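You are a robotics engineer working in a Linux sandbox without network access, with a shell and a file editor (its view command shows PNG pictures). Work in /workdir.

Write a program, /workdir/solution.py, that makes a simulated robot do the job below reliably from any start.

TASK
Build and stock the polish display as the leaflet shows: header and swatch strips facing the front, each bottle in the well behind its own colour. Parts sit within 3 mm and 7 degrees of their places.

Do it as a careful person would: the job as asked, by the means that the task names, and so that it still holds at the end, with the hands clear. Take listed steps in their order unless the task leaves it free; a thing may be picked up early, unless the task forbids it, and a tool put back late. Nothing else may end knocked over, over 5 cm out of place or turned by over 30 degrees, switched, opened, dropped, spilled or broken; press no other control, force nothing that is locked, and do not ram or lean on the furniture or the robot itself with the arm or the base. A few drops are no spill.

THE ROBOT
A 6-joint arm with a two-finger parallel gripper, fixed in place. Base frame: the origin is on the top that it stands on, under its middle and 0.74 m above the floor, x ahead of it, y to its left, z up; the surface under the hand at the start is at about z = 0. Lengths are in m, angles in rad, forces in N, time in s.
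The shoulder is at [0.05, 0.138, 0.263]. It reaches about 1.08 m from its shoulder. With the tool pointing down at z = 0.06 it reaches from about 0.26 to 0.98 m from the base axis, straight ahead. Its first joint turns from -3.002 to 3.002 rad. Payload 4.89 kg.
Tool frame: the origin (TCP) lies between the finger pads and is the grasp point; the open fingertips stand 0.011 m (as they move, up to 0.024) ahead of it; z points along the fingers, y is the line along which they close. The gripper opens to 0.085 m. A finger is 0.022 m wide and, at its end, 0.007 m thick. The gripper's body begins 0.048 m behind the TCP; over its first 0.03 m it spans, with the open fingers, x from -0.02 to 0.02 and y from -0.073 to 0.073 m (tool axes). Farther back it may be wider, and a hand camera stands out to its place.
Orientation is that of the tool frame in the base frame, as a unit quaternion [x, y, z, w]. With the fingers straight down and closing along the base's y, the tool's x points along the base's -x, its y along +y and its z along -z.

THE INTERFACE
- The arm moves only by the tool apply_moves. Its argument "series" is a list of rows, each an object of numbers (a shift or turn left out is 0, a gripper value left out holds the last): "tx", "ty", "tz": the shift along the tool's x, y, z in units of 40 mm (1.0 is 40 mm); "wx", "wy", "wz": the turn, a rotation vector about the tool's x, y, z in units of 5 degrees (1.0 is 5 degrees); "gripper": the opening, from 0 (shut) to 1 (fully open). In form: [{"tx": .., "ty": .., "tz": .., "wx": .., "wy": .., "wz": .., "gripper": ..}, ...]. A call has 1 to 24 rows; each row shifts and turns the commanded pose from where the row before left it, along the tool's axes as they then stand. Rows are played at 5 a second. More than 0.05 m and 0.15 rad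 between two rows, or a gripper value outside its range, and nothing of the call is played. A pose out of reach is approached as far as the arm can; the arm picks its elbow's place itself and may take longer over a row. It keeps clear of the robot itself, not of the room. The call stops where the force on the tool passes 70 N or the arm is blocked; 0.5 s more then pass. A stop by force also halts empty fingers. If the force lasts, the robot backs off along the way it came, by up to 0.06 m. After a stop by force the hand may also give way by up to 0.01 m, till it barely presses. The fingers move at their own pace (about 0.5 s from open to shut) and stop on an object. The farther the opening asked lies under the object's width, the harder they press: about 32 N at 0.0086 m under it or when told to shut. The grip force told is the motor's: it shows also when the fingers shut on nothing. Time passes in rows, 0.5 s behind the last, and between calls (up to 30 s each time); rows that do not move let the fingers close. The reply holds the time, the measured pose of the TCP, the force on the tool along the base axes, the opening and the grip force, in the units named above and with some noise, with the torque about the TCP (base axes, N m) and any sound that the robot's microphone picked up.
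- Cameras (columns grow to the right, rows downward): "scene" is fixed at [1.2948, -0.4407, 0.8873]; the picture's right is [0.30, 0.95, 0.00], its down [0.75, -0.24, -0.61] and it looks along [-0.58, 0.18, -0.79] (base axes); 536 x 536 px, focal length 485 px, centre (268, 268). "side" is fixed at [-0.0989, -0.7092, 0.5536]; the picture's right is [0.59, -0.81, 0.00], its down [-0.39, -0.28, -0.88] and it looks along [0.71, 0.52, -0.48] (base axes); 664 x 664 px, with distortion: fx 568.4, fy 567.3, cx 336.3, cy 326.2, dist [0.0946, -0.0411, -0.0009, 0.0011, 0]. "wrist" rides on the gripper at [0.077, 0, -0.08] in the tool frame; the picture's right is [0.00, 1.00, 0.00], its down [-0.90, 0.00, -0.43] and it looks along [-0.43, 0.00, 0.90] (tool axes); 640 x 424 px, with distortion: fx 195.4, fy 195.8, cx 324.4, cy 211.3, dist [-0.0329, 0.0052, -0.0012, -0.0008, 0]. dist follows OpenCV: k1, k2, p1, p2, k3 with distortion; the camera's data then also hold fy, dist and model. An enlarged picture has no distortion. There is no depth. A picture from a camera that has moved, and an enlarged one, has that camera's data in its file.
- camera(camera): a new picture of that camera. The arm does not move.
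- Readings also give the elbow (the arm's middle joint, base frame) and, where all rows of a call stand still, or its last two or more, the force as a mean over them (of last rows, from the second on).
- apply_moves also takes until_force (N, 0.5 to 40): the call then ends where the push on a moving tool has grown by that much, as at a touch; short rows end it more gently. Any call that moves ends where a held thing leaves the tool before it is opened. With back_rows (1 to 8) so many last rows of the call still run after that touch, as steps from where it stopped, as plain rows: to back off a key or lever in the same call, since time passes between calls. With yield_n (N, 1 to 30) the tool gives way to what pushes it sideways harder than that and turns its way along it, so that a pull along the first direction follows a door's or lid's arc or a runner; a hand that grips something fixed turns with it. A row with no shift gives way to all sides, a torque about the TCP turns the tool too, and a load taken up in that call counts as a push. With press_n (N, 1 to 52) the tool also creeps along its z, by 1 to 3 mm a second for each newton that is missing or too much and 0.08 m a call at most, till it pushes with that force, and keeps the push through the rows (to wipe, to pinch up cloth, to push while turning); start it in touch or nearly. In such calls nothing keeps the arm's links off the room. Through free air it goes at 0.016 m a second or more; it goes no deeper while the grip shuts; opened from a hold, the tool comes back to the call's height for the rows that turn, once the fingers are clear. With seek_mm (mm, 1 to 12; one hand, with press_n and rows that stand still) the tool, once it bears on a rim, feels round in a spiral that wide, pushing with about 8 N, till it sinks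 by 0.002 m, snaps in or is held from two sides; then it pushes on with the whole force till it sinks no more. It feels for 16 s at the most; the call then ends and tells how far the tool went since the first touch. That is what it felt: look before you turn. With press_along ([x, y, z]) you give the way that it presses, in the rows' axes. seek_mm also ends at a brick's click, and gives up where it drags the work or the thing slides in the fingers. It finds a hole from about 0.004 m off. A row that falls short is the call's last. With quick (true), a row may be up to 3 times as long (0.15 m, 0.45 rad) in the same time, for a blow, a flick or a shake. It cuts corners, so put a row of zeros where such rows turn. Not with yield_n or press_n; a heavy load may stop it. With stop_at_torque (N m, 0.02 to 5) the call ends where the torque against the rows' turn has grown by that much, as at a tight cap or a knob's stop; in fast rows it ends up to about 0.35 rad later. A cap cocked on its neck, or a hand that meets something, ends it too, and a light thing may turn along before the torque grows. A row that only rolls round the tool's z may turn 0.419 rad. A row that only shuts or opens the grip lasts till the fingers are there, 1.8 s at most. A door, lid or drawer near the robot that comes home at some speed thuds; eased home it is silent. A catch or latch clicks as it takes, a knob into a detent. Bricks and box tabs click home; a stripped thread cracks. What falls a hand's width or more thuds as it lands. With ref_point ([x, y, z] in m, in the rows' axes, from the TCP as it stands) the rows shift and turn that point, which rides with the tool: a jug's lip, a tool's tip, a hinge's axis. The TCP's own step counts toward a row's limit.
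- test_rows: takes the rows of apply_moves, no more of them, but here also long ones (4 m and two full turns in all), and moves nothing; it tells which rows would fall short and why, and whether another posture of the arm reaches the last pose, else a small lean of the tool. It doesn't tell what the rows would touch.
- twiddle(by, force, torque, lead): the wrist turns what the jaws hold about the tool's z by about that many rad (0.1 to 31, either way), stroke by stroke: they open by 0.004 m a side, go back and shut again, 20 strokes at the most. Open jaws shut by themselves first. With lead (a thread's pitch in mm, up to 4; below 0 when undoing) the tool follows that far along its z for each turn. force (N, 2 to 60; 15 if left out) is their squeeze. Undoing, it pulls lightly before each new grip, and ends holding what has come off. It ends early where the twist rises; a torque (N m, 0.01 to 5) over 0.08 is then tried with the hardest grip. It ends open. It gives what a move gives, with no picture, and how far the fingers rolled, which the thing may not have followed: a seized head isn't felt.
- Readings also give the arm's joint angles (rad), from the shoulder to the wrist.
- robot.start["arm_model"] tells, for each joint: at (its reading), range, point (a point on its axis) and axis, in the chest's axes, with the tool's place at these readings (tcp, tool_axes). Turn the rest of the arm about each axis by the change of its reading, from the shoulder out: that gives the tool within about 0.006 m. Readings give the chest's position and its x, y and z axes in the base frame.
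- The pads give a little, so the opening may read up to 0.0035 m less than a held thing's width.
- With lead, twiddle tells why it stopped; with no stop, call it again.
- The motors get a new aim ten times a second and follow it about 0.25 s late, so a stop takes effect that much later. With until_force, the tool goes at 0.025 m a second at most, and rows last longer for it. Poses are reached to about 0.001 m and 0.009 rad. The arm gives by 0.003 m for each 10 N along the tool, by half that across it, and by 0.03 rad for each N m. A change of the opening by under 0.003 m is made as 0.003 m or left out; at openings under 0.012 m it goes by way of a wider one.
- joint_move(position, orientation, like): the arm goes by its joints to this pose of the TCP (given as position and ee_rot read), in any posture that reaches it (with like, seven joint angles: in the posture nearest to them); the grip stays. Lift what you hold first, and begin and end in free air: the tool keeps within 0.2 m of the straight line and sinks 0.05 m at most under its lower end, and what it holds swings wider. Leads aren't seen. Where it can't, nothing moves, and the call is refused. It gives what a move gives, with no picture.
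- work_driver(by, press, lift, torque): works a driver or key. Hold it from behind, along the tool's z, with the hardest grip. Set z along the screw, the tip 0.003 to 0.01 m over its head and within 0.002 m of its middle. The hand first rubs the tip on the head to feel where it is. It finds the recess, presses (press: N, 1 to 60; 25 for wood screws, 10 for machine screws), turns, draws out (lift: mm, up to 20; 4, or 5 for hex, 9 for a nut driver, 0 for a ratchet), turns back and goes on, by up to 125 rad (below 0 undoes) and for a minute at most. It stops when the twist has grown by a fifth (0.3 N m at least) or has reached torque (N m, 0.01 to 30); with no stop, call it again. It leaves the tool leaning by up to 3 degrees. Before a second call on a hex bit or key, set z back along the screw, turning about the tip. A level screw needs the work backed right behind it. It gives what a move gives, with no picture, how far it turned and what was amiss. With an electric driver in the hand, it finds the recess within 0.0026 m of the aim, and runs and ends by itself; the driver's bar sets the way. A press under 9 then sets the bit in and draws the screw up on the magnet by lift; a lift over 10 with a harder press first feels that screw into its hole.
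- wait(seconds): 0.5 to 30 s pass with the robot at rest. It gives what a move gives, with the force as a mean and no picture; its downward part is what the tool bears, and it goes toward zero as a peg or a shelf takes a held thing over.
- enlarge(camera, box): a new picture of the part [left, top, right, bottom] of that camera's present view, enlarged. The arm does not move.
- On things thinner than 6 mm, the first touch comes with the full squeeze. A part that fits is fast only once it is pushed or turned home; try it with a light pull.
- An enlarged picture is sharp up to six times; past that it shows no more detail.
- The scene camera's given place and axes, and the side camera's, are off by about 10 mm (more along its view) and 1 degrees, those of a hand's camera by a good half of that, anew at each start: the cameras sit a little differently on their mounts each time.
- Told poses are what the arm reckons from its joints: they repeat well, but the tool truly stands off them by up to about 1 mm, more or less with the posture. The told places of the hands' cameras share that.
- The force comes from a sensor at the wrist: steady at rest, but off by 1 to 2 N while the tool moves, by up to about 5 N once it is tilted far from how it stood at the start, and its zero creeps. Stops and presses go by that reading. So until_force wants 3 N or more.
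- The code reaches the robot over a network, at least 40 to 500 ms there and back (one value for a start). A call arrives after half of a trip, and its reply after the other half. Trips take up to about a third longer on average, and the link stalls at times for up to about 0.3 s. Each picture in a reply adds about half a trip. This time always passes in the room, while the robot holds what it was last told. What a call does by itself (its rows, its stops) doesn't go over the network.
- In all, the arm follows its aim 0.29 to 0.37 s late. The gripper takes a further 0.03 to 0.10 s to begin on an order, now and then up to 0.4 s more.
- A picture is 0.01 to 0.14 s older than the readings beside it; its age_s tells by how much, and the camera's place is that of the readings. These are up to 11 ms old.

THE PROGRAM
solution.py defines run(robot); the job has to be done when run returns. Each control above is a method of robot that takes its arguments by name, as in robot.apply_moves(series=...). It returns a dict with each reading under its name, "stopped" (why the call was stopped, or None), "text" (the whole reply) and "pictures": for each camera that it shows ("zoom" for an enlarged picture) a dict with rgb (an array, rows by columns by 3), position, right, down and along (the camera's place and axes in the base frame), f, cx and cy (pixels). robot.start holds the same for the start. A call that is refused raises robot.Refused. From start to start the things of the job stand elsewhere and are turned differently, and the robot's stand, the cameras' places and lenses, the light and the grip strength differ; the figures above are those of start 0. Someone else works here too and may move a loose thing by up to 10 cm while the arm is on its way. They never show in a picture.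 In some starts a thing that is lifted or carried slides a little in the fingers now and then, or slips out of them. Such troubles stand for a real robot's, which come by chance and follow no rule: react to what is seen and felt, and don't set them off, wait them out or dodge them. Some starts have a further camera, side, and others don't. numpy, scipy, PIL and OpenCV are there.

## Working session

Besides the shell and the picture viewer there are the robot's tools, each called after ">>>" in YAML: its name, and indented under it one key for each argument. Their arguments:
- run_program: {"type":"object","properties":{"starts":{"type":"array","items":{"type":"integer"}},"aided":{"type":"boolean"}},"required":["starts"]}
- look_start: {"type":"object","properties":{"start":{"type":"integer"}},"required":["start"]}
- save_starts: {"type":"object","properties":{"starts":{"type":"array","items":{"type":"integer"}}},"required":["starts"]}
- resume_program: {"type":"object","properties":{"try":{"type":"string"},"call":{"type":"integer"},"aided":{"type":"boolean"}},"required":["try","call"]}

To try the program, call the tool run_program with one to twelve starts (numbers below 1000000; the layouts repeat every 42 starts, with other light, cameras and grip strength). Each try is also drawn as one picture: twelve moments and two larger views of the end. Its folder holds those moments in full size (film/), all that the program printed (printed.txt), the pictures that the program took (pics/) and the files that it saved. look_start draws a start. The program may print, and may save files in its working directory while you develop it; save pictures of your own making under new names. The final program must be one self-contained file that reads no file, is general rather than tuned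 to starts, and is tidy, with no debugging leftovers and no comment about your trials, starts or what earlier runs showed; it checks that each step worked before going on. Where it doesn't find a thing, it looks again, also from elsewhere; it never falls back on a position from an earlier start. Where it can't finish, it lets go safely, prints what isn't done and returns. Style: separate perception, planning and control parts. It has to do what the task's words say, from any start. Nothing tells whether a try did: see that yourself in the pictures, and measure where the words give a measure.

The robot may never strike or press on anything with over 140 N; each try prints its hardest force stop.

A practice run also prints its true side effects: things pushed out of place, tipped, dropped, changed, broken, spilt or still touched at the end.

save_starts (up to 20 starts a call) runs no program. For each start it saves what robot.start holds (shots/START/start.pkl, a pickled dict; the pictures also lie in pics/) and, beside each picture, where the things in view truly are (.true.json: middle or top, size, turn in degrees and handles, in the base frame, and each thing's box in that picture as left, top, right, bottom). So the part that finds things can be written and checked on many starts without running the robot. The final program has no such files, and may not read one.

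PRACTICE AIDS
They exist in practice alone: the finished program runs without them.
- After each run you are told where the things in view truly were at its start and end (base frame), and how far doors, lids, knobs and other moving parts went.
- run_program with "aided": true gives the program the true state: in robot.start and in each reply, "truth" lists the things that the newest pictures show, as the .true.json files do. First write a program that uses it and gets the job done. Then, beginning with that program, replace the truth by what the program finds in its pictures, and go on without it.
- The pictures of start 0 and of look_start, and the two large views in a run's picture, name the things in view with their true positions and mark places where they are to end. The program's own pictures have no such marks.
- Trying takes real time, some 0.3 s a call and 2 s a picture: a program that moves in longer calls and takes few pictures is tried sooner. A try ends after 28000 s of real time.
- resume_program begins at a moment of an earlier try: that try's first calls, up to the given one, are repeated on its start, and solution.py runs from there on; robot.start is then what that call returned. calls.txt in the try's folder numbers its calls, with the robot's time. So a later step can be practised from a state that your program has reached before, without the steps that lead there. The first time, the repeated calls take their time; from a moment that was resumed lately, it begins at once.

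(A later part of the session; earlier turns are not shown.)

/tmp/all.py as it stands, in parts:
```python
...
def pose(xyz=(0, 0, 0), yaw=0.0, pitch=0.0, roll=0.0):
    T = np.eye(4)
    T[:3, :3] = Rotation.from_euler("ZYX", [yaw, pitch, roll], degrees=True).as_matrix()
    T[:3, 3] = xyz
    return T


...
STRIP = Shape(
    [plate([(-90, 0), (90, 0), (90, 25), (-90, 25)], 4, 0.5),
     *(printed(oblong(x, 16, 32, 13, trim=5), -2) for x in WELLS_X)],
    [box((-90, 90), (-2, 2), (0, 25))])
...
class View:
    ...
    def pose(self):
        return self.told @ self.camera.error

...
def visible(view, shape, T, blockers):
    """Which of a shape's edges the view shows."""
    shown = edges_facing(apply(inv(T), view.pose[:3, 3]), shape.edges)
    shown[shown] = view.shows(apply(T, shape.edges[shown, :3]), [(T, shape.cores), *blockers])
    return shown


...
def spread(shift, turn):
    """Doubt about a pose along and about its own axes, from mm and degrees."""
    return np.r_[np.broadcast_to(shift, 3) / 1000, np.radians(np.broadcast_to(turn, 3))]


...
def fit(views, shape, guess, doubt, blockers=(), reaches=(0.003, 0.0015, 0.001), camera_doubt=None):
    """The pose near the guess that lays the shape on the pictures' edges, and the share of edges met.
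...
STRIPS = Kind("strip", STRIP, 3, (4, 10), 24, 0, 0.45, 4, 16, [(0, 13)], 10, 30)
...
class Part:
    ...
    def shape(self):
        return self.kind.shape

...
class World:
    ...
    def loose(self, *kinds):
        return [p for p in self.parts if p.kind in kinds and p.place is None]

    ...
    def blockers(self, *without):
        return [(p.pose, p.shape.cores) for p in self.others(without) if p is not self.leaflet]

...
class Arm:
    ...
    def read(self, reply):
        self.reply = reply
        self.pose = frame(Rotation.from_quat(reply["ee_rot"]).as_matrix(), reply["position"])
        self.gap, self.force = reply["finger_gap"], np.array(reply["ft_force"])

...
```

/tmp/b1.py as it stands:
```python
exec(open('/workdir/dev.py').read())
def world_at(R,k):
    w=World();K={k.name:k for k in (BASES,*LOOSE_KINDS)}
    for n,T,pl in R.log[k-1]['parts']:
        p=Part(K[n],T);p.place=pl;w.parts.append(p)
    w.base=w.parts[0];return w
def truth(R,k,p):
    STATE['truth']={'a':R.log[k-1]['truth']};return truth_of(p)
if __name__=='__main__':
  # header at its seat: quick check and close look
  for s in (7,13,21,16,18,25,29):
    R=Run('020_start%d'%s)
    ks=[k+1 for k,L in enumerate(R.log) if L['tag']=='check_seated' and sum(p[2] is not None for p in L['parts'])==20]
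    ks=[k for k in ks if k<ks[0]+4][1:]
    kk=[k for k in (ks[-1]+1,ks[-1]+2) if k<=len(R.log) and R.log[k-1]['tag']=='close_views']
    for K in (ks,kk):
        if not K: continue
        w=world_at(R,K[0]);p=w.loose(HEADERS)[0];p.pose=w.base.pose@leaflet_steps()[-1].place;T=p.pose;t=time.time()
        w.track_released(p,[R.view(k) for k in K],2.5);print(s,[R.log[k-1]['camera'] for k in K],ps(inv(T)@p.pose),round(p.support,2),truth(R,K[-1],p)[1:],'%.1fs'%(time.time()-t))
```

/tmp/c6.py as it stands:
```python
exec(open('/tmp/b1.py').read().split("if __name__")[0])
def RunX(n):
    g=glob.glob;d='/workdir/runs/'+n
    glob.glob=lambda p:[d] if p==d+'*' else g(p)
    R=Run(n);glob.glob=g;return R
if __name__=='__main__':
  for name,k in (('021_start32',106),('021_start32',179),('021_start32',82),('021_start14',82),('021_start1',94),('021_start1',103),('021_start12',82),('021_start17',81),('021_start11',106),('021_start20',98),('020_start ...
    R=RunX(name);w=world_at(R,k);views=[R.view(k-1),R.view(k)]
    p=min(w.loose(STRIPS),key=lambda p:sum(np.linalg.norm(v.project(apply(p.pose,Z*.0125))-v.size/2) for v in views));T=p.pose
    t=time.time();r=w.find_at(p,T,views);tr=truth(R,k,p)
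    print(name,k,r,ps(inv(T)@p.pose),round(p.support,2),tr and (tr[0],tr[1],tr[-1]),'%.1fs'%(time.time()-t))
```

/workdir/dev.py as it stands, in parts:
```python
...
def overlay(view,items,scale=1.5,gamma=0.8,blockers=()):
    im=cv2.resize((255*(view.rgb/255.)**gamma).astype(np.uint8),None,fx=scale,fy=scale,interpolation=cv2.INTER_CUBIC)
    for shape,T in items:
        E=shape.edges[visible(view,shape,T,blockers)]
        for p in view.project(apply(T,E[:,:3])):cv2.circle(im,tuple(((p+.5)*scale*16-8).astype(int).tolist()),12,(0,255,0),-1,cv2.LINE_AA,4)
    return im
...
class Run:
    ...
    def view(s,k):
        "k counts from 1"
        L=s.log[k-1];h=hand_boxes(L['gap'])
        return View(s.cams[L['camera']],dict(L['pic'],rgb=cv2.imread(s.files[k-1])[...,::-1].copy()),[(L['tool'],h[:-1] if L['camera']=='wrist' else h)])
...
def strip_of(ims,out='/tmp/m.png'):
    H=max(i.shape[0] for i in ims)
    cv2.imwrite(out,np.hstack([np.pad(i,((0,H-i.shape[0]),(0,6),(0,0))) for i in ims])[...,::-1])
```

View /tmp/m.png

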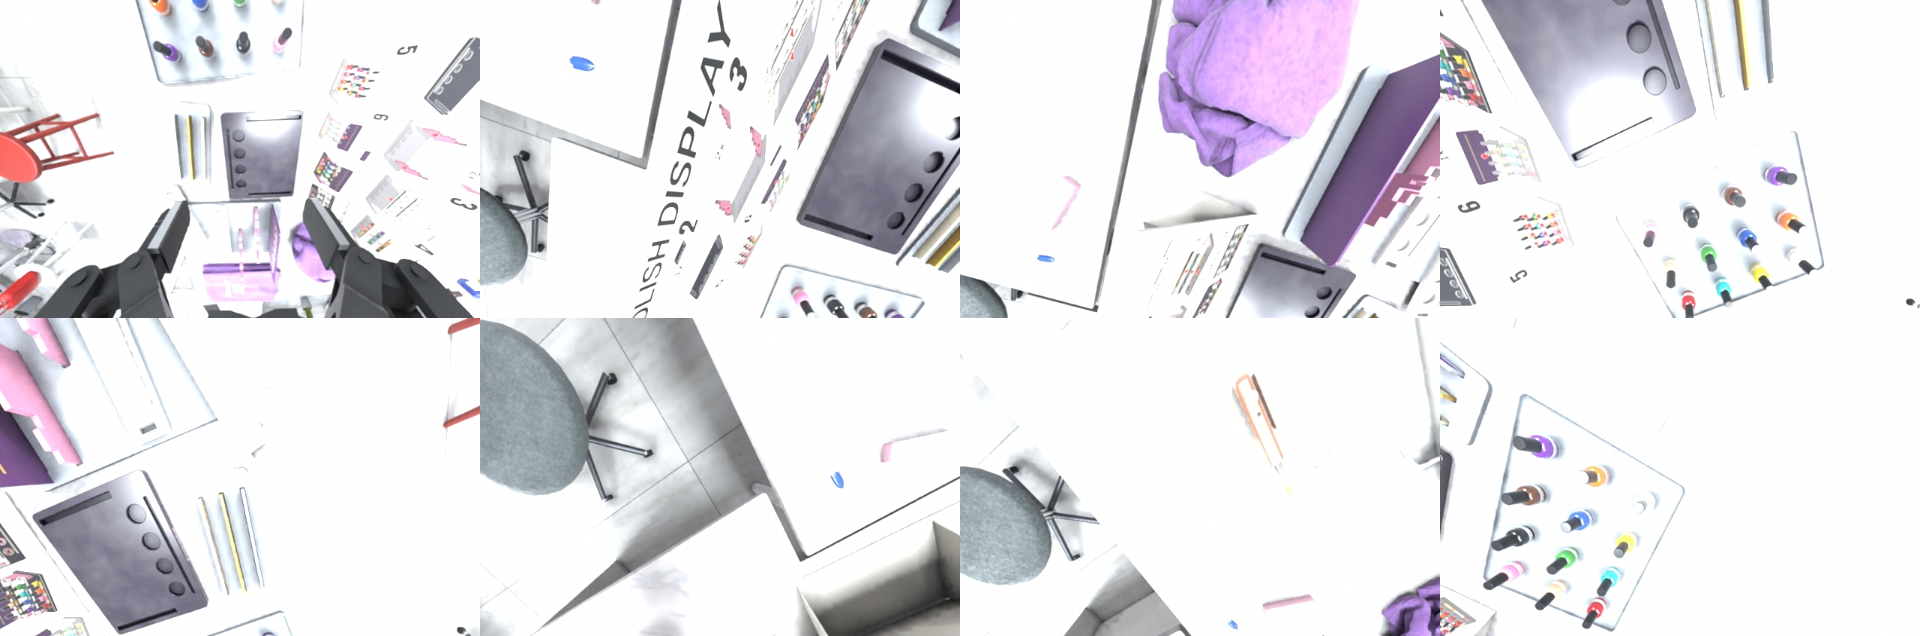

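>>> save_starts:
  starts: [64,106,148,190,1008,1009,1010,1012,1013,1014,1015,1016,1017,1018,1019,1020,1021,1022,1023,1024]

```text
start 64: the simulator could not run this start; take another
shots/106: start.pkl, pics/000_scene.true.json, pics/000_wrist.true.json, pics/000_side.true.json
shots/148: start.pkl, pics/000_scene.true.json, pics/000_wrist.true.json, pics/000_side.true.json
shots/190: start.pkl, pics/000_scene.true.json, pics/000_wrist.true.json, pics/000_side.true.json
shots/1008: start.pkl, pics/000_scene.true.json, pics/000_wrist.true.json, pics/000_side.true.json
shots/1009: start.pkl, pics/000_scene.true.json, pics/000_wrist.true.json, pics/000_side.true.json
shots/1010: start.pkl, pics/000_scene.true.json, pics/000_wrist.true.json, pics/000_side.true.json
shots/1012: start.pkl, pics/000_scene.true.json, pics/000_wrist.true.json, pics/000_side.true.json
shots/1013: start.pkl, pics/000_scene.true.json, pics/000_wrist.true.json, pics/000_side.true.json
shots/1014: start.pkl, pics/000_scene.true.json, pics/000_wrist.true.json, pics/000_side.true.json
shots/1015: start.pkl, pics/000_scene.true.json, pics/000_wrist.true.json, pics/000_side.true.json
shots/1016: start.pkl, pics/000_scene.true.json, pics/000_wrist.true.json, pics/000_side.true.json
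shots/1017: start.pkl, pics/000_scene.true.json, pics/000_wrist.true.json, pics/000_side.true.json
shots/1018: start.pkl, pics/000_scene.true.json, pics/000_wrist.true.json, pics/000_side.true.json
shots/1019: start.pkl, pics/000_scene.true.json, pics/000_wrist.true.json, pics/000_side.true.json
shots/1020: start.pkl, pics/000_scene.true.json, pics/000_wrist.true.json, pics/000_side.true.json
shots/1021: start.pkl, pics/000_scene.true.json, pics/000_wrist.true.json, pics/000_side.true.json
shots/1022: start.pkl, pics/000_scene.true.json, pics/000_wrist.true.json, pics/000_side.true.json
shots/1023: start.pkl, pics/000_scene.true.json, pics/000_wrist.true.json, pics/000_side.true.json
shots/1024: start.pkl, pics/000_scene.true.json, pics/000_wrist.true.json, pics/000_side.true.json
```

```bash
cd /workdir && python - <<'EOF'
import cv2,numpy as np,glob,pickle
for f in sorted(glob.glob('/workdir/shots/*/start.pkl'),key=lambda f:int(f.split('/')[-2])):
    s=pickle.load(open(f,'rb'));n=int(f.split('/')[-2])
    st={c:(np.median(p['rgb']),np.percentile(p['rgb'].min(2),90),(p['rgb'].min(2)>245).mean()) for c,p in s['pictures'].items()}
    if n>100 or n==22 or any(v[2]>0.03 or v[0]<80 for v in st.values()): print(n,n%42,' '.join('%s %d/%d/%.2f'%(c,*v) for c,v in st.items()))
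EOF
```

```text
8 8 scene 193/240/0.07 wrist 144/192/0.00 side 137/180/0.00
18 18 scene 160/212/0.03 wrist 156/206/0.00 side 132/177/0.00
19 19 scene 176/227/0.04 wrist 125/178/0.00 side 137/196/0.00
22 22 scene 151/190/0.00 wrist 254/255/0.61 side 141/189/0.00
106 22 scene 145/175/0.00 wrist 142/179/0.00 side 154/190/0.00
148 22 scene 160/196/0.00 wrist 142/188/0.00 side 130/181/0.00
190 22 scene 154/187/0.00 wrist 155/195/0.01 side 145/185/0.00
1008 0 scene 148/194/0.00 wrist 139/180/0.00 side 110/163/0.00
1009 1 scene 164/195/0.00 wrist 145/194/0.00 side 132/173/0.00
1010 2 scene 142/176/0.00 wrist 137/179/0.00 side 153/196/0.00
1012 4 scene 167/204/0.01 wrist 147/188/0.00 side 132/183/0.00
1013 5 scene 159/197/0.01 wrist 142/180/0.00 side 159/213/0.02
1014 6 scene 173/210/0.01 wrist 160/210/0.00 side 160/204/0.00
1015 7 scene 182/211/0.02 wrist 140/187/0.00 side 140/198/0.00
1016 8 scene 172/218/0.02 wrist 138/181/0.00 side 147/205/0.00
1017 9 scene 162/228/0.03 wrist 159/213/0.00 side 168/206/0.01
1018 10 scene 123/169/0.00 wrist 159/195/0.00 side 133/161/0.00
1019 11 scene 173/202/0.00 wrist 144/193/0.00 side 131/204/0.00
1020 12 scene 160/189/0.00 wrist 143/186/0.00 side 133/253/0.16
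1021 13 scene 155/198/0.01 wrist 141/182/0.00 side 129/177/0.00
1022 14 scene 135/163/0.00 wrist 132/168/0.00 side 131/192/0.00
1023 15 scene 141/182/0.00 wrist 144/191/0.00 side 133/197/0.00
1024 16 scene 160/205/0.01 wrist 109/154/0.00 side 149/204/0.01
```

```bash
cd /workdir && cat > /tmp/c7.py <<'EOF'
exec(open('/tmp/c6.py').read().split("\nif __name__")[0])
ims=[]
R=RunX('022_start20')
for k in (135,136,137):
    w=world_at(R,137);p=max(w.loose(STRIPS),key=lambda p:p.pose[2,3]);v=R.view(k)
    print(k,truth(R,k,p),fit([v],STRIP,p.pose,spread(1,.5),w.blockers(p))[1],visible(v,STRIP,p.pose,w.blockers(p)).sum())
    im=overlay(v,[(STRIP,p.pose)],1,blockers=w.blockers(p));ims.append(cv2.resize(im,None,fx=560/im.shape[0],fy=560/im.shape[0]))
strip_of(ims)
EOF
python /tmp/c7.py
```

```text
135 ('silver', array([-0.52, -6.67,  0.47]), 'yaw -1.0', 'tilt', 90) 0.4585339800939363 177
136 ('silver', array([-0.52, -6.67,  0.47]), 'yaw -1.0', 'tilt', 90) 0.5394227740345987 120
137 ('silver', array([-0.52, -6.67,  0.47]), 'yaw -1.0', 'tilt', 90) 0.1661806825198786 91
```

View /tmp/m.png

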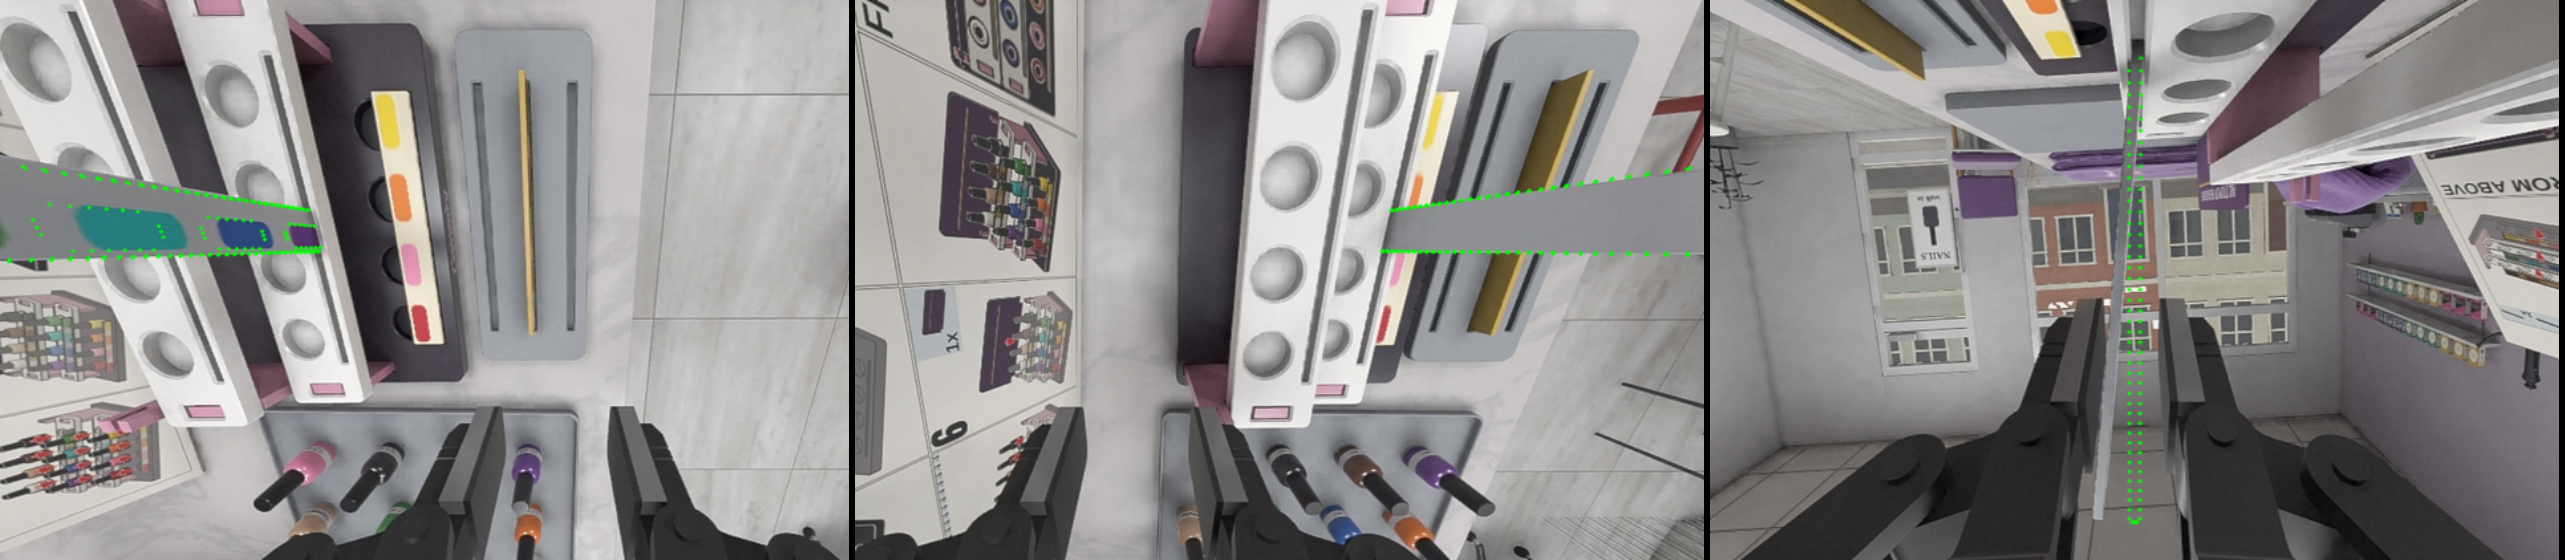

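```bash
cd /workdir && wc -l src/* && cat src/00_head* src/10_geometry* src/20_shapes*
```

```text
   16 src/00_head.py
   93 src/10_geometry.py
  164 src/20_shapes.py
  174 src/30_vision.py
  218 src/40_search.py
  304 src/45_world.py
   94 src/50_plan.py
  160 src/55_steps.py
   99 src/60_arm.py
  439 src/70_job.py
 1761 total
"""Builds and stocks the nail polish display.

Perception finds the parts by laying edge models over the camera pictures,
planning chooses grasps and routes, control moves the arm, and the job at the
end ties these together and checks each step.
"""
from contextlib import suppress
from functools import lru_cache
from itertools import islice, product

import cv2
import numpy as np
from numpy.linalg import inv
from scipy.optimize import linear_sum_assignment
from scipy.spatial.transform import Rotation

# ----------------------------------------------------------------------------
# Geometry: poses are 4 x 4 matrices, lengths in m, angles in degrees
# ----------------------------------------------------------------------------
X, Y, Z = np.eye(3)


def pose(xyz=(0, 0, 0), yaw=0.0, pitch=0.0, roll=0.0):
    T = np.eye(4)
    T[:3, :3] = Rotation.from_euler("ZYX", [yaw, pitch, roll], degrees=True).as_matrix()
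    T[:3, 3] = xyz
    return T


def frame(R, origin):
    T = np.eye(4)
    T[:3, :3] = R
    T[:3, 3] = origin
    return T


def twist(v):
    """Pose from a shift and a rotation vector (rad)."""
    return frame(cv2.Rodrigues(np.array(v[3:6], float))[0], v[:3])


def apply(T, points):
    return np.asarray(points, float) @ T[:3, :3].T + T[:3, 3]


def shifted(T, by):
    return frame(T[:3, :3], T[:3, 3] + by)


def raised(T, by):
    return shifted(T, Z * by)


def rotvec(R):
    return Rotation.from_matrix(R).as_rotvec()


def yaw_of(T):
    return np.degrees(np.arctan2(T[1, 0], T[0, 0]))


def lean_of(T):
    return np.degrees(np.arccos(np.clip(T[2, 2], -1, 1)))


def wrap(angle):
    return (angle + 180.0) % 360.0 - 180.0


def unit(v):
    return v / np.maximum(np.linalg.norm(v, axis=-1, keepdims=True), 1e-12)


def apart(A, B):
    """Distance and angle between two poses."""
    return (np.linalg.norm(A[:3, 3] - B[:3, 3]),
            np.degrees(np.linalg.norm(rotvec(A[:3, :3].T @ B[:3, :3]))))


def box(x, y, z):
    """Box as its two corners, from its three ranges in mm."""
    return np.array([x, y, z], float).T / 1000


def corners(b):
    return np.array([[b[i, 0], b[j, 1], b[k, 2]] for i in (0, 1) for j in (0, 1) for k in (0, 1)])


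def rays_hit(eye, points, boxes):
    """Which of the segments from eye to the points pass through one of the boxes."""
    d = points - eye
    d = np.where(np.abs(d) < 1e-9, 1e-9, d)[:, None]
    a, b = (boxes[:, 0] - eye) / d, (boxes[:, 1] - eye) / d
    near, far = np.minimum(a, b).max(2), np.maximum(a, b).min(2)
    return ((near < far) & (near < 1) & (far > 0)).any(1)


def skin(boxes, step=0.007):
    """Points spread over the faces of boxes."""
    points = []
    for low, high in boxes:
        mesh = np.stack(np.meshgrid(*(np.linspace(a, b, 2 + int((b - a) / step)) for a, b in zip(low, high))), -1)
        points.append(mesh[((mesh == low) | (mesh == high)).any(-1)])
    return np.vstack(points)


def distance_to(points, T, boxes):
    beyond = np.abs(apply(inv(T), points)[:, None] - boxes.mean(1)) - (boxes[:, 1] - boxes[:, 0]) / 2
    return (np.linalg.norm(np.maximum(beyond, 0), axis=2) + np.minimum(beyond.max(2), 0)).min(1)

# ----------------------------------------------------------------------------
# Models of the parts, written in mm. A part's origin is the middle of its foot
# and its front faces -y. An edge sample is a row of: point, tangent, the
# normals of the two faces that meet there, and whether their crease shows.
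# ----------------------------------------------------------------------------
def outline(points, step=5.0, trim=1.5):
    """Points and outward normals along an anticlockwise polygon."""
    samples = []
    for a, b in zip(np.array(points, float), np.roll(points, -1, 0)):
        length, along = np.linalg.norm(b - a), unit(b - a)
        end = min(trim, 0.35 * length)
        for s in np.linspace(end, length - end, max(3, round(length / step))):
            samples.append([*(a + s * along), along[1], -along[0]])
    return np.array(samples)


def oblong(x, y, width, depth, **spacing):
    return outline([(x + i * width / 2, y + j * depth / 2)
                    for i, j in ((-1, -1), (1, -1), (1, 1), (-1, 1))], **spacing)


def ring(x, y, radius, count=20):
    angle = np.arange(count) * 2 * np.pi / count
    return np.c_[x + radius * np.cos(angle), y + radius * np.sin(angle), np.cos(angle), np.sin(angle)]


def sweep(path, profile, creases):
    """Edges left by drawing a profile of (offset, height) points along a path."""
    path, profile = np.array(path), np.array(profile, float)
    out = np.c_[path[:, 2:], np.zeros(len(path))]
    normals = [-d[1] * out + d[0] * Z for d in unit(np.diff(profile, axis=0))]
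    return np.vstack([
        np.c_[(np.c_[path[:, :2], np.full(len(path), height)] + offset * out) / 1000,
              np.cross(Z, out), a, b, np.full(len(path), crease)]
        for (offset, height), a, b, crease in zip(profile[1:-1], normals, normals[1:], creases)])


def slab(path, low, high, bevel, crease=0):
    profile = [(-9, high), (-bevel, high), (0, high - bevel), (0, low + bevel), (-bevel, low), (-9, low)]
    return sweep(path, profile, (crease, 0, 0, crease))


def hollow(path, top, chamfer=1.8):
    profile = [(-9, top), (-chamfer, top), (0, top - chamfer), (0, top - 9)]
    return sweep(path * [1, 1, -1, -1], profile, (1, 1))


def moved_edges(T, edges):
    turned = [edges[:, k:k + 3] @ T[:3, :3].T for k in (3, 6, 9)]
    return np.hstack([apply(T, edges[:, :3]), *turned, edges[:, 12:]])


def plate(points, thickness, bevel, step=4.0):
    """Edges of an upright plate whose face is a polygon in x and z."""
    edges = [slab(outline(points, step), -thickness / 2, thickness / 2, bevel, crease=1)]
    points = np.array(points, float)
    for before, at, after in zip(np.roll(points, 1, 0), points, np.roll(points, -1, 0)):
        a, b = unit(at - before), unit(after - at)
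        if a[0] * b[1] - a[1] * b[0] > 0.9:
            x, y = (at + (b - a) * bevel / 2) / 1000
            edges += [[[x, y, s * thickness / 1000, *Z, a[1], -a[0], 0, b[1], -b[0], 0, 1]]
                      for s in (-0.24, -0.08, 0.08, 0.24)]
    return moved_edges(pose(roll=90), np.vstack(edges))


def printed(path, y):
    """Edges of a patch on an upright face that looks to the front."""
    return moved_edges(pose(roll=90), sweep(path, [(-1, -y), (0, -y), (1, -y)], (1,)))


def flanks(low, high, count, facets=20):
    """Edges down the side of a round thing, between two (radius, height) points."""
    slope, edges = unit(np.subtract(high, low)), []
    for angle, s in product(np.arange(facets) * 2 * np.pi / facets, np.linspace(0, 1, count)):
        out = [np.array([np.cos(a), np.sin(a), 0]) for a in angle + np.array([0, -1, 1]) * np.pi / facets]
        radius, height = np.add(low, s * np.subtract(high, low)) / 1000
        edges.append([*(radius * out[0] + height * Z), *(slope[0] * out[0] + slope[1] * Z),
                      *(slope[1] * out[1] - slope[0] * Z), *(slope[1] * out[2] - slope[0] * Z), 0])
    return np.array(edges)


class Shape:
    """Edges to look for, boxes that stand for the solid, and spots that show its paint."""

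    def __init__(self, edges, boxes, paint=None, spots=((0,), (0,), (0,))):
        self.edges, self.boxes = np.vstack(edges), np.array(boxes)
        self.paint, self.spots = paint, np.array(list(product(*spots))) / 1000
        self.bounds = np.array([self.boxes[:, 0].min(0), self.boxes[:, 1].max(0)])
        inset = np.minimum(0.0025, (self.boxes[:, 1] - self.boxes[:, 0]) / 4)
        self.cores = self.boxes + np.stack([inset, -inset], 1)


WELLS_X = (-72, -24, 24, 72)
SIDES_X = (-112, 112)

BASE = Shape(
    [slab(oblong(0, 0, 256, 200, trim=9), 0, 20, 1.0, crease=1), hollow(oblong(0, -85, 181, 4.85), 20),
     *(hollow(oblong(x, 28, 9.3, 131), 20) for x in SIDES_X),
     *(hollow(ring(x, -59, 14.7), 20) for x in WELLS_X)],
    [box((-128, 128), (-100, 100), (0, 20))], "dark", ((-105, 0, 105), (-80, 0, 80), (18,)))

TIER = Shape(
    [slab(oblong(0, 0, 246, 53, trim=5), 0, 14, 0.8), hollow(oblong(0, -19, 181, 4.8), 14),
     *(hollow(oblong(x, 0, 9.6, 25.2), 14) for x in SIDES_X),
     *(hollow(ring(x, 7, 14.7), 14) for x in WELLS_X)],
    [box((-123, 123), (-26.5, 26.5), (0, 14))], "white", ((-96, -48, 0, 48, 96), (-8, 14), (12,)))

SIDE = Shape(
    [plate([(-65, 0), (65, 0), (65, 114), (58.4, 114), (58.4, 94), (53.6, 94), (53.6, 114), (47, 114),
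            (47, 84), (30, 84), (30, 96), (6, 96), (6, 84), (-10, 84), (-10, 49.2), (-26, 49.2),
            (-26, 61.2), (-50, 61.2), (-50, 49.2), (-65, 49.2)], 8, 0.6)],
    [box(x, (-4, 4), (0, top)) for x, top in (((-65, 65), 49.2), ((-50, -26), 61.2), ((-10, 65), 84),
                                               ((6, 30), 96), ((47, 65), 114))],
    "pink", ((-52, -18, 18, 52), (0,), (25, 42)))

HEADER = Shape(
    [plate([(-107, 0), (107, 0), (107, 14), (125, 14), (125, 108), (123.1, 115), (118, 120.1), (111, 122),
            (-111, 122), (-118, 120.1), (-123.1, 115), (-125, 108), (-125, 14), (-107, 14)], 4, 0.5)],
    [box((-107, 107), (-2, 2), (0, 122)), box((-125, 125), (-2, 2), (14, 118))],
    "purple", ((-105, -35, 35, 105), (0,), (40, 70, 112)))

STRIP = Shape(
    [plate([(-90, 0), (90, 0), (90, 25), (-90, 25)], 4, 0.5),
     *(printed(oblong(x, 16, 32, 13, trim=5), -2) for x in WELLS_X)],
    [box((-90, 90), (-2, 2), (0, 25))])

# A strip of which it is not known which way round it is, with its length upright. Its ends are sampled densely.
PLANK = Shape(
    [moved_edges(pose(roll=90), slab(path, -2, 2, 0.5, crease=1))
     for path in (oblong(0, 90, 25, 180, step=14), [s for s in oblong(0, 90, 25, 180, step=2.5) if s[3]])],
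    [box((-12.5, 12.5), (-2, 2), (0, 180))])
STRIP_IN_PLANK = [pose(Z * 0.09, yaw, pitch) @ pose(Z * -0.0125) for yaw in (0, 180) for pitch in (-90, 90)]

BOTTLE = Shape(
    [sweep(ring(0, 0, 0), [(0, 76), (6.7, 76), (7.6, 75), (8.5, 41), (0, 41)], (0, 0, 1)),
     sweep(ring(0, 0, 0), [(8, 40.5), (11.5, 36.5), (13.5, 30), (13.5, 1), (0, 1)], (0, 0, 0)),
     flanks((8.45, 44), (7.65, 73), 9), flanks((13.5, 6), (13.5, 28), 6)],
    [box((-13.5, 13.5), (-13.5, 13.5), (0, 38)), box((-8.5, 8.5), (-8.5, 8.5), (38, 76))],
    "dark", ((0,), (0,), (44, 52, 60, 68)))

LEAFLET = Shape(
    [plate([(-210, 0), (210, 0), (210, 297), (-210, 297)], 2, 0.1, 20),
     *(plate([(x, z), (x + 100, z), (x + 100, z + 130), (x, z + 130)], 0.4, 0.1, 20)
       for x, z in product((-200, -100, 0, 100), (8, 138)))],
    [box((-215, 215), (0, 20), (0, 302))], "white", ((-195, -100, 0, 100, 195), (0,), (16, 138, 262)))


def finger_tip(gap):
    """How far the fingertips stand ahead of the TCP at this opening."""
    return np.sqrt(0.05715 ** 2 - max(0.0, gap / 2 - 0.0054) ** 2) - 0.0324


def hand_boxes(gap):
    """The gripper in the tool frame; the last box is its camera."""
    tip, pad = finger_tip(gap) * 1000, gap * 500
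    flare = np.interp((0.36, 0.62, 0.88, 1), (0, 1), (pad + 31, 62 + pad / 4))
    bands = ((0, 7, 11, pad, pad + 7.5), (7, 15, 11, pad, pad + 11), (15, 38, 11, pad, pad + 14),
             (38, 52, 20, pad, pad + 31), (52, 62, 20, pad, flare[0]), (62, 72, 20, min(pad, 20), flare[1]),
             (72, 82, 20, min(pad, 8), flare[2]), (82, 112, 20, min(pad, 8), flare[3]))
    fingers = [box((-half, half), sorted((s * inner, s * outer)), (tip - back, tip - front))
               for s in (-1, 1) for front, back, half, inner, outer in bands]
    return np.array([*fingers, box((-38, 38), (-44, 44), (-240, -63)),
                     box((-56, -38), (-20, 20), (-132, -84)), box((38, 105), (-16, 16), (-124, -76))])
```

```bash
cd /workdir && cat src/30_vision*
```

```text
# ----------------------------------------------------------------------------
# Perception: pictures, and fitting a model to their edges
# ----------------------------------------------------------------------------
PAINTS = {
    "dark": lambda r, g, b: np.maximum(np.maximum(r, g), b) < 0.45,
    "white": lambda r, g, b: (g > 0.5) & (np.abs(r - g) < 0.12) & (np.abs(b - g) < 0.15),
    "pink": lambda r, g, b: (r > 1.1 * g) & (b > 1.02 * g) & (r > b) & (r > 0.25),
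    "purple": lambda r, g, b: (b > 1.2 * g) & (r > 1.1 * g) & (b > 0.95 * r),
}


def picture_pose(picture):
    U, _, V = np.linalg.svd(np.array([picture[k] for k in ("right", "down", "along")], float).T)
    return frame(U @ V, picture["position"])


class Camera:
    """A camera's lens, and how far its true place lies from the told one."""

    def __init__(self, name, picture):
        self.name, self.told = name, picture_pose(picture)
        self.f, self.centre = picture["f"], np.array([picture["cx"], picture["cy"]])
        self.size = np.array(picture["rgb"].shape[1::-1])
        self.radial = list(picture.get("dist", (0, 0)))[:2]
        self.error, self.slack = np.eye(4), 0.0003 if name == "wrist" else 0.0004
        pixels = picture["rgb"][::4, ::4].reshape(-1, 3).astype(float)
        pale = np.median(pixels[pixels.min(1) >= np.percentile(pixels.min(1), 60)], 0)
        self.cast = (pale / pale.mean()).astype(np.float32)

    def window(self, told, points):
        """The part of the whole picture that holds the points, or None."""
        q = apply(inv(told @ self.error), points)
        q = np.clip(q[:, :2] / np.maximum(q[:, 2:], 0.01), -2, 2)
        r2 = (q ** 2).sum(1, keepdims=True)
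        uv = q * (1 + self.radial[0] * r2 + self.radial[1] * r2 ** 2) * self.f + self.centre
        low, high = np.clip(uv.min(0), 0, self.size), np.clip(uv.max(0), 0, self.size)
        if (high - low).min() < 4:
            return None
        half = np.maximum((high - low) / 2, self.size / 12)
        middle = np.clip((low + high) / 2, half, self.size - half)
        return [int(v) for v in (*(middle - half), *(middle + half))]


class View:
    """An undistorted picture, with the solids that were in its way as (pose, boxes)."""

    def __init__(self, camera, picture, blockers=()):
        self.camera, self.told, self.blockers = camera, picture_pose(picture), list(blockers)
        self.f, self.centre = picture["f"], np.array([picture["cx"], picture["cy"]]) - 0.5
        self.rgb = picture["rgb"]  # dev
        self.size = np.array(picture["rgb"].shape[1::-1])
        self.image = cv2.GaussianBlur(picture["rgb"].astype(np.float32) / 255 / camera.cast, (0, 0), 0.7)

    @property
    def pose(self):
        return self.told @ self.camera.error

    def project(self, points):
        q = apply(inv(self.pose), points)
        return q[..., :2] / np.maximum(q[..., 2:], 1e-3) * self.f + self.centre

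    def shows(self, points, blockers=()):
        """Which points lie in the picture with nothing in front of them."""
        uv = self.project(points)
        free = ((uv > 4) & (uv < self.size - 5)).all(1)
        for T, boxes in (*self.blockers, *blockers):
            back = inv(T)
            free[free] = ~rays_hit(apply(back, self.pose[:3, 3]), apply(back, points[free]), boxes)
        return free

    def sample(self, uv):
        uv = uv.astype(np.float32)
        return cv2.remap(self.image, uv[..., 0], uv[..., 1], cv2.INTER_LINEAR, borderMode=cv2.BORDER_REPLICATE)

    @lru_cache(maxsize=6)
    def paint_mask(self, paint):
        return PAINTS[paint](*np.moveaxis(self.image, 2, 0)).ravel()

    @lru_cache(maxsize=6)
    def edge_map(self):
        """For eight directions, how clearly an edge runs that way through each pixel."""
        gx, gy = (cv2.Sobel(self.image, cv2.CV_32F, *order) / 8 for order in ((1, 0), (0, 1)))
        a, b = (cv2.GaussianBlur(m.sum(2), (0, 0), 1.0) for m in (gy * gy - gx * gx, -2 * gx * gy))
        power = np.hypot(a, b) / (self.image.mean(2) + 0.05)
        strength = power / (power + max(0.0003, 8 * np.median(power)))
        angle = np.arctan2(b, a)[..., None] - np.arange(8, dtype=np.float32) * np.float32(np.pi / 4)
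        return (255 * strength[..., None] * np.exp(3 * (np.cos(angle) - 1))).astype(np.uint8)

    @lru_cache(maxsize=12)
    def edge_field(self, radius):
        """The edge map spread over a radius (px); clutter that runs all ways counts for less."""
        wide = cv2.dilate(self.edge_map(), np.ones((2 * radius - 1,) * 2, np.uint8))
        wide = cv2.blur(wide, (radius // 2 * 2 + 1,) * 2).astype(np.int16)
        return ((wide - wide.sum(2, keepdims=True, dtype=np.int16) // 12) // 2).astype(np.int8)

    def steps_across(self, uv, normal, reach):
        """Offsets (px) and strengths (0 to 1) of the clearest steps of colour along each normal."""
        stride = max(0.5, reach / 24)
        s = np.arange(-reach - 2 * stride, reach + 2.01 * stride, stride)
        line = uv[:, None] + s[None, :, None] * normal[:, None]
        along = normal[:, None, ::-1] * [1, -1]
        colours = np.mean([self.sample(line + k * along) for k in (-2, -1, 0, 1, 2)], 0)
        slope = np.linalg.norm(colours[:, 2:] - colours[:, :-2], axis=2) / (4 * stride) ** 0.5
        slope /= np.sqrt(colours[:, 1:-1].mean(2) + 0.05) * 2 ** 0.5
        left, middle, right = slope[:, :-2], slope[:, 1:-1], slope[:, 2:]
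        peak = middle * ((middle >= left) & (middle > right))
        offset = s[2:-2] + stride * np.clip(0.5 * (left - right) / np.minimum(left - 2 * middle + right, -1e-9), -1, 1)
        best = np.argsort(-peak, 1)[:, :4]
        peak = np.maximum(np.take_along_axis(peak, best, 1) - 0.012, 0)
        return np.take_along_axis(offset, best, 1), peak / (peak + 0.02)


def edges_facing(eye, edges):
    """Which edges show from the eye (or eyes), as an outline or as a crease."""
    a, b = (eye @ edges[:, k:k + 3].T - (edges[:, :3] * edges[:, k:k + 3]).sum(1) for k in (6, 9))
    return (np.maximum(a, b) > 0) & ((np.minimum(a, b) <= 0) | (edges[:, 12] > 0))


def visible(view, shape, T, blockers):
    """Which of a shape's edges the view shows."""
    shown = edges_facing(apply(inv(T), view.pose[:3, 3]), shape.edges)
    shown[shown] = view.shows(apply(T, shape.edges[shown, :3]), [(T, shape.cores), *blockers])
    return shown


def edge_matches(view, edges, T, reach):
    """For each edge: how it moves with part and camera, where steps lie across it, how clear and how sure."""
    to_camera = inv(view.pose) @ T
    points, tangents = apply(to_camera, edges[:, :3]), edges[:, 3:6] @ to_camera[:3, :3].T
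    across = unit(np.cross(points, tangents))
    pixel = points[:, 2] / view.f * np.linalg.norm(across[:, :2], axis=1)
    offsets, strengths = view.steps_across(view.project(apply(T, edges[:, :3])), unit(across[:, :2]),
                                           max(2.0, reach / np.median(pixel)))
    in_part = across @ to_camera[:3, :3]
    motion = np.c_[in_part, np.cross(edges[:, :3], in_part), -across, -np.cross(points, across)]
    return motion, offsets * pixel[:, None], strengths, np.hypot(view.camera.slack, 0.6 * pixel)[:, None]


def spread(shift, turn):
    """Doubt about a pose along and about its own axes, from mm and degrees."""
    return np.r_[np.broadcast_to(shift, 3) / 1000, np.radians(np.broadcast_to(turn, 3))]


def as_twist(T):
    return np.r_[T[:3, 3], rotvec(T[:3, :3])]


def fit(views, shape, guess, doubt, blockers=(), reaches=(0.003, 0.0015, 0.001), camera_doubt=None):
    """The pose near the guess that lays the shape on the pictures' edges, and the share of edges met.

    With camera_doubt the error of the views' camera is adjusted as well.
    """
    T, support = guess, 0.0
    stiffness = np.r_[doubt, np.full(6, 1e-7) if camera_doubt is None else camera_doubt] ** -2.0
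    for reach in reaches:
        seen = [(view, shape.edges[visible(view, shape, T, blockers)]) for view in views]
        matches = [edge_matches(view, edges, T, reach) for view, edges in seen if len(edges)]
        if sum(len(m[0]) for m in matches) < 12:
            return guess, 0.0
        motion, offsets, strengths, noise = (np.concatenate(column) for column in zip(*matches))
        camera = views[0].camera
        drift = np.r_[as_twist(inv(guess) @ T), as_twist(camera.error) * (camera_doubt is not None)]
        step = np.zeros(12)
        for blur in reach * np.array([0.5, 0.4, 0.3, 0.2, 0.12, 0.06, 0, 0]):
            miss = offsets - (motion @ step)[:, None]
            near = strengths * np.exp(-0.5 * miss ** 2 / (noise ** 2 + blur ** 2))
            weight = near / (near.sum(1, keepdims=True) + 0.2) / (3 * noise) ** 2
            step = np.linalg.solve(motion.T @ (motion * weight.sum(1, keepdims=True)) + np.diag(stiffness),
                                   motion.T @ (weight * offsets).sum(1) - stiffness * drift)
        T, support = T @ twist(step[:6]), near.max(1).mean()
        if camera_doubt is not None:
            camera.error = camera.error @ twist(step[6:])
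    return T, support
```

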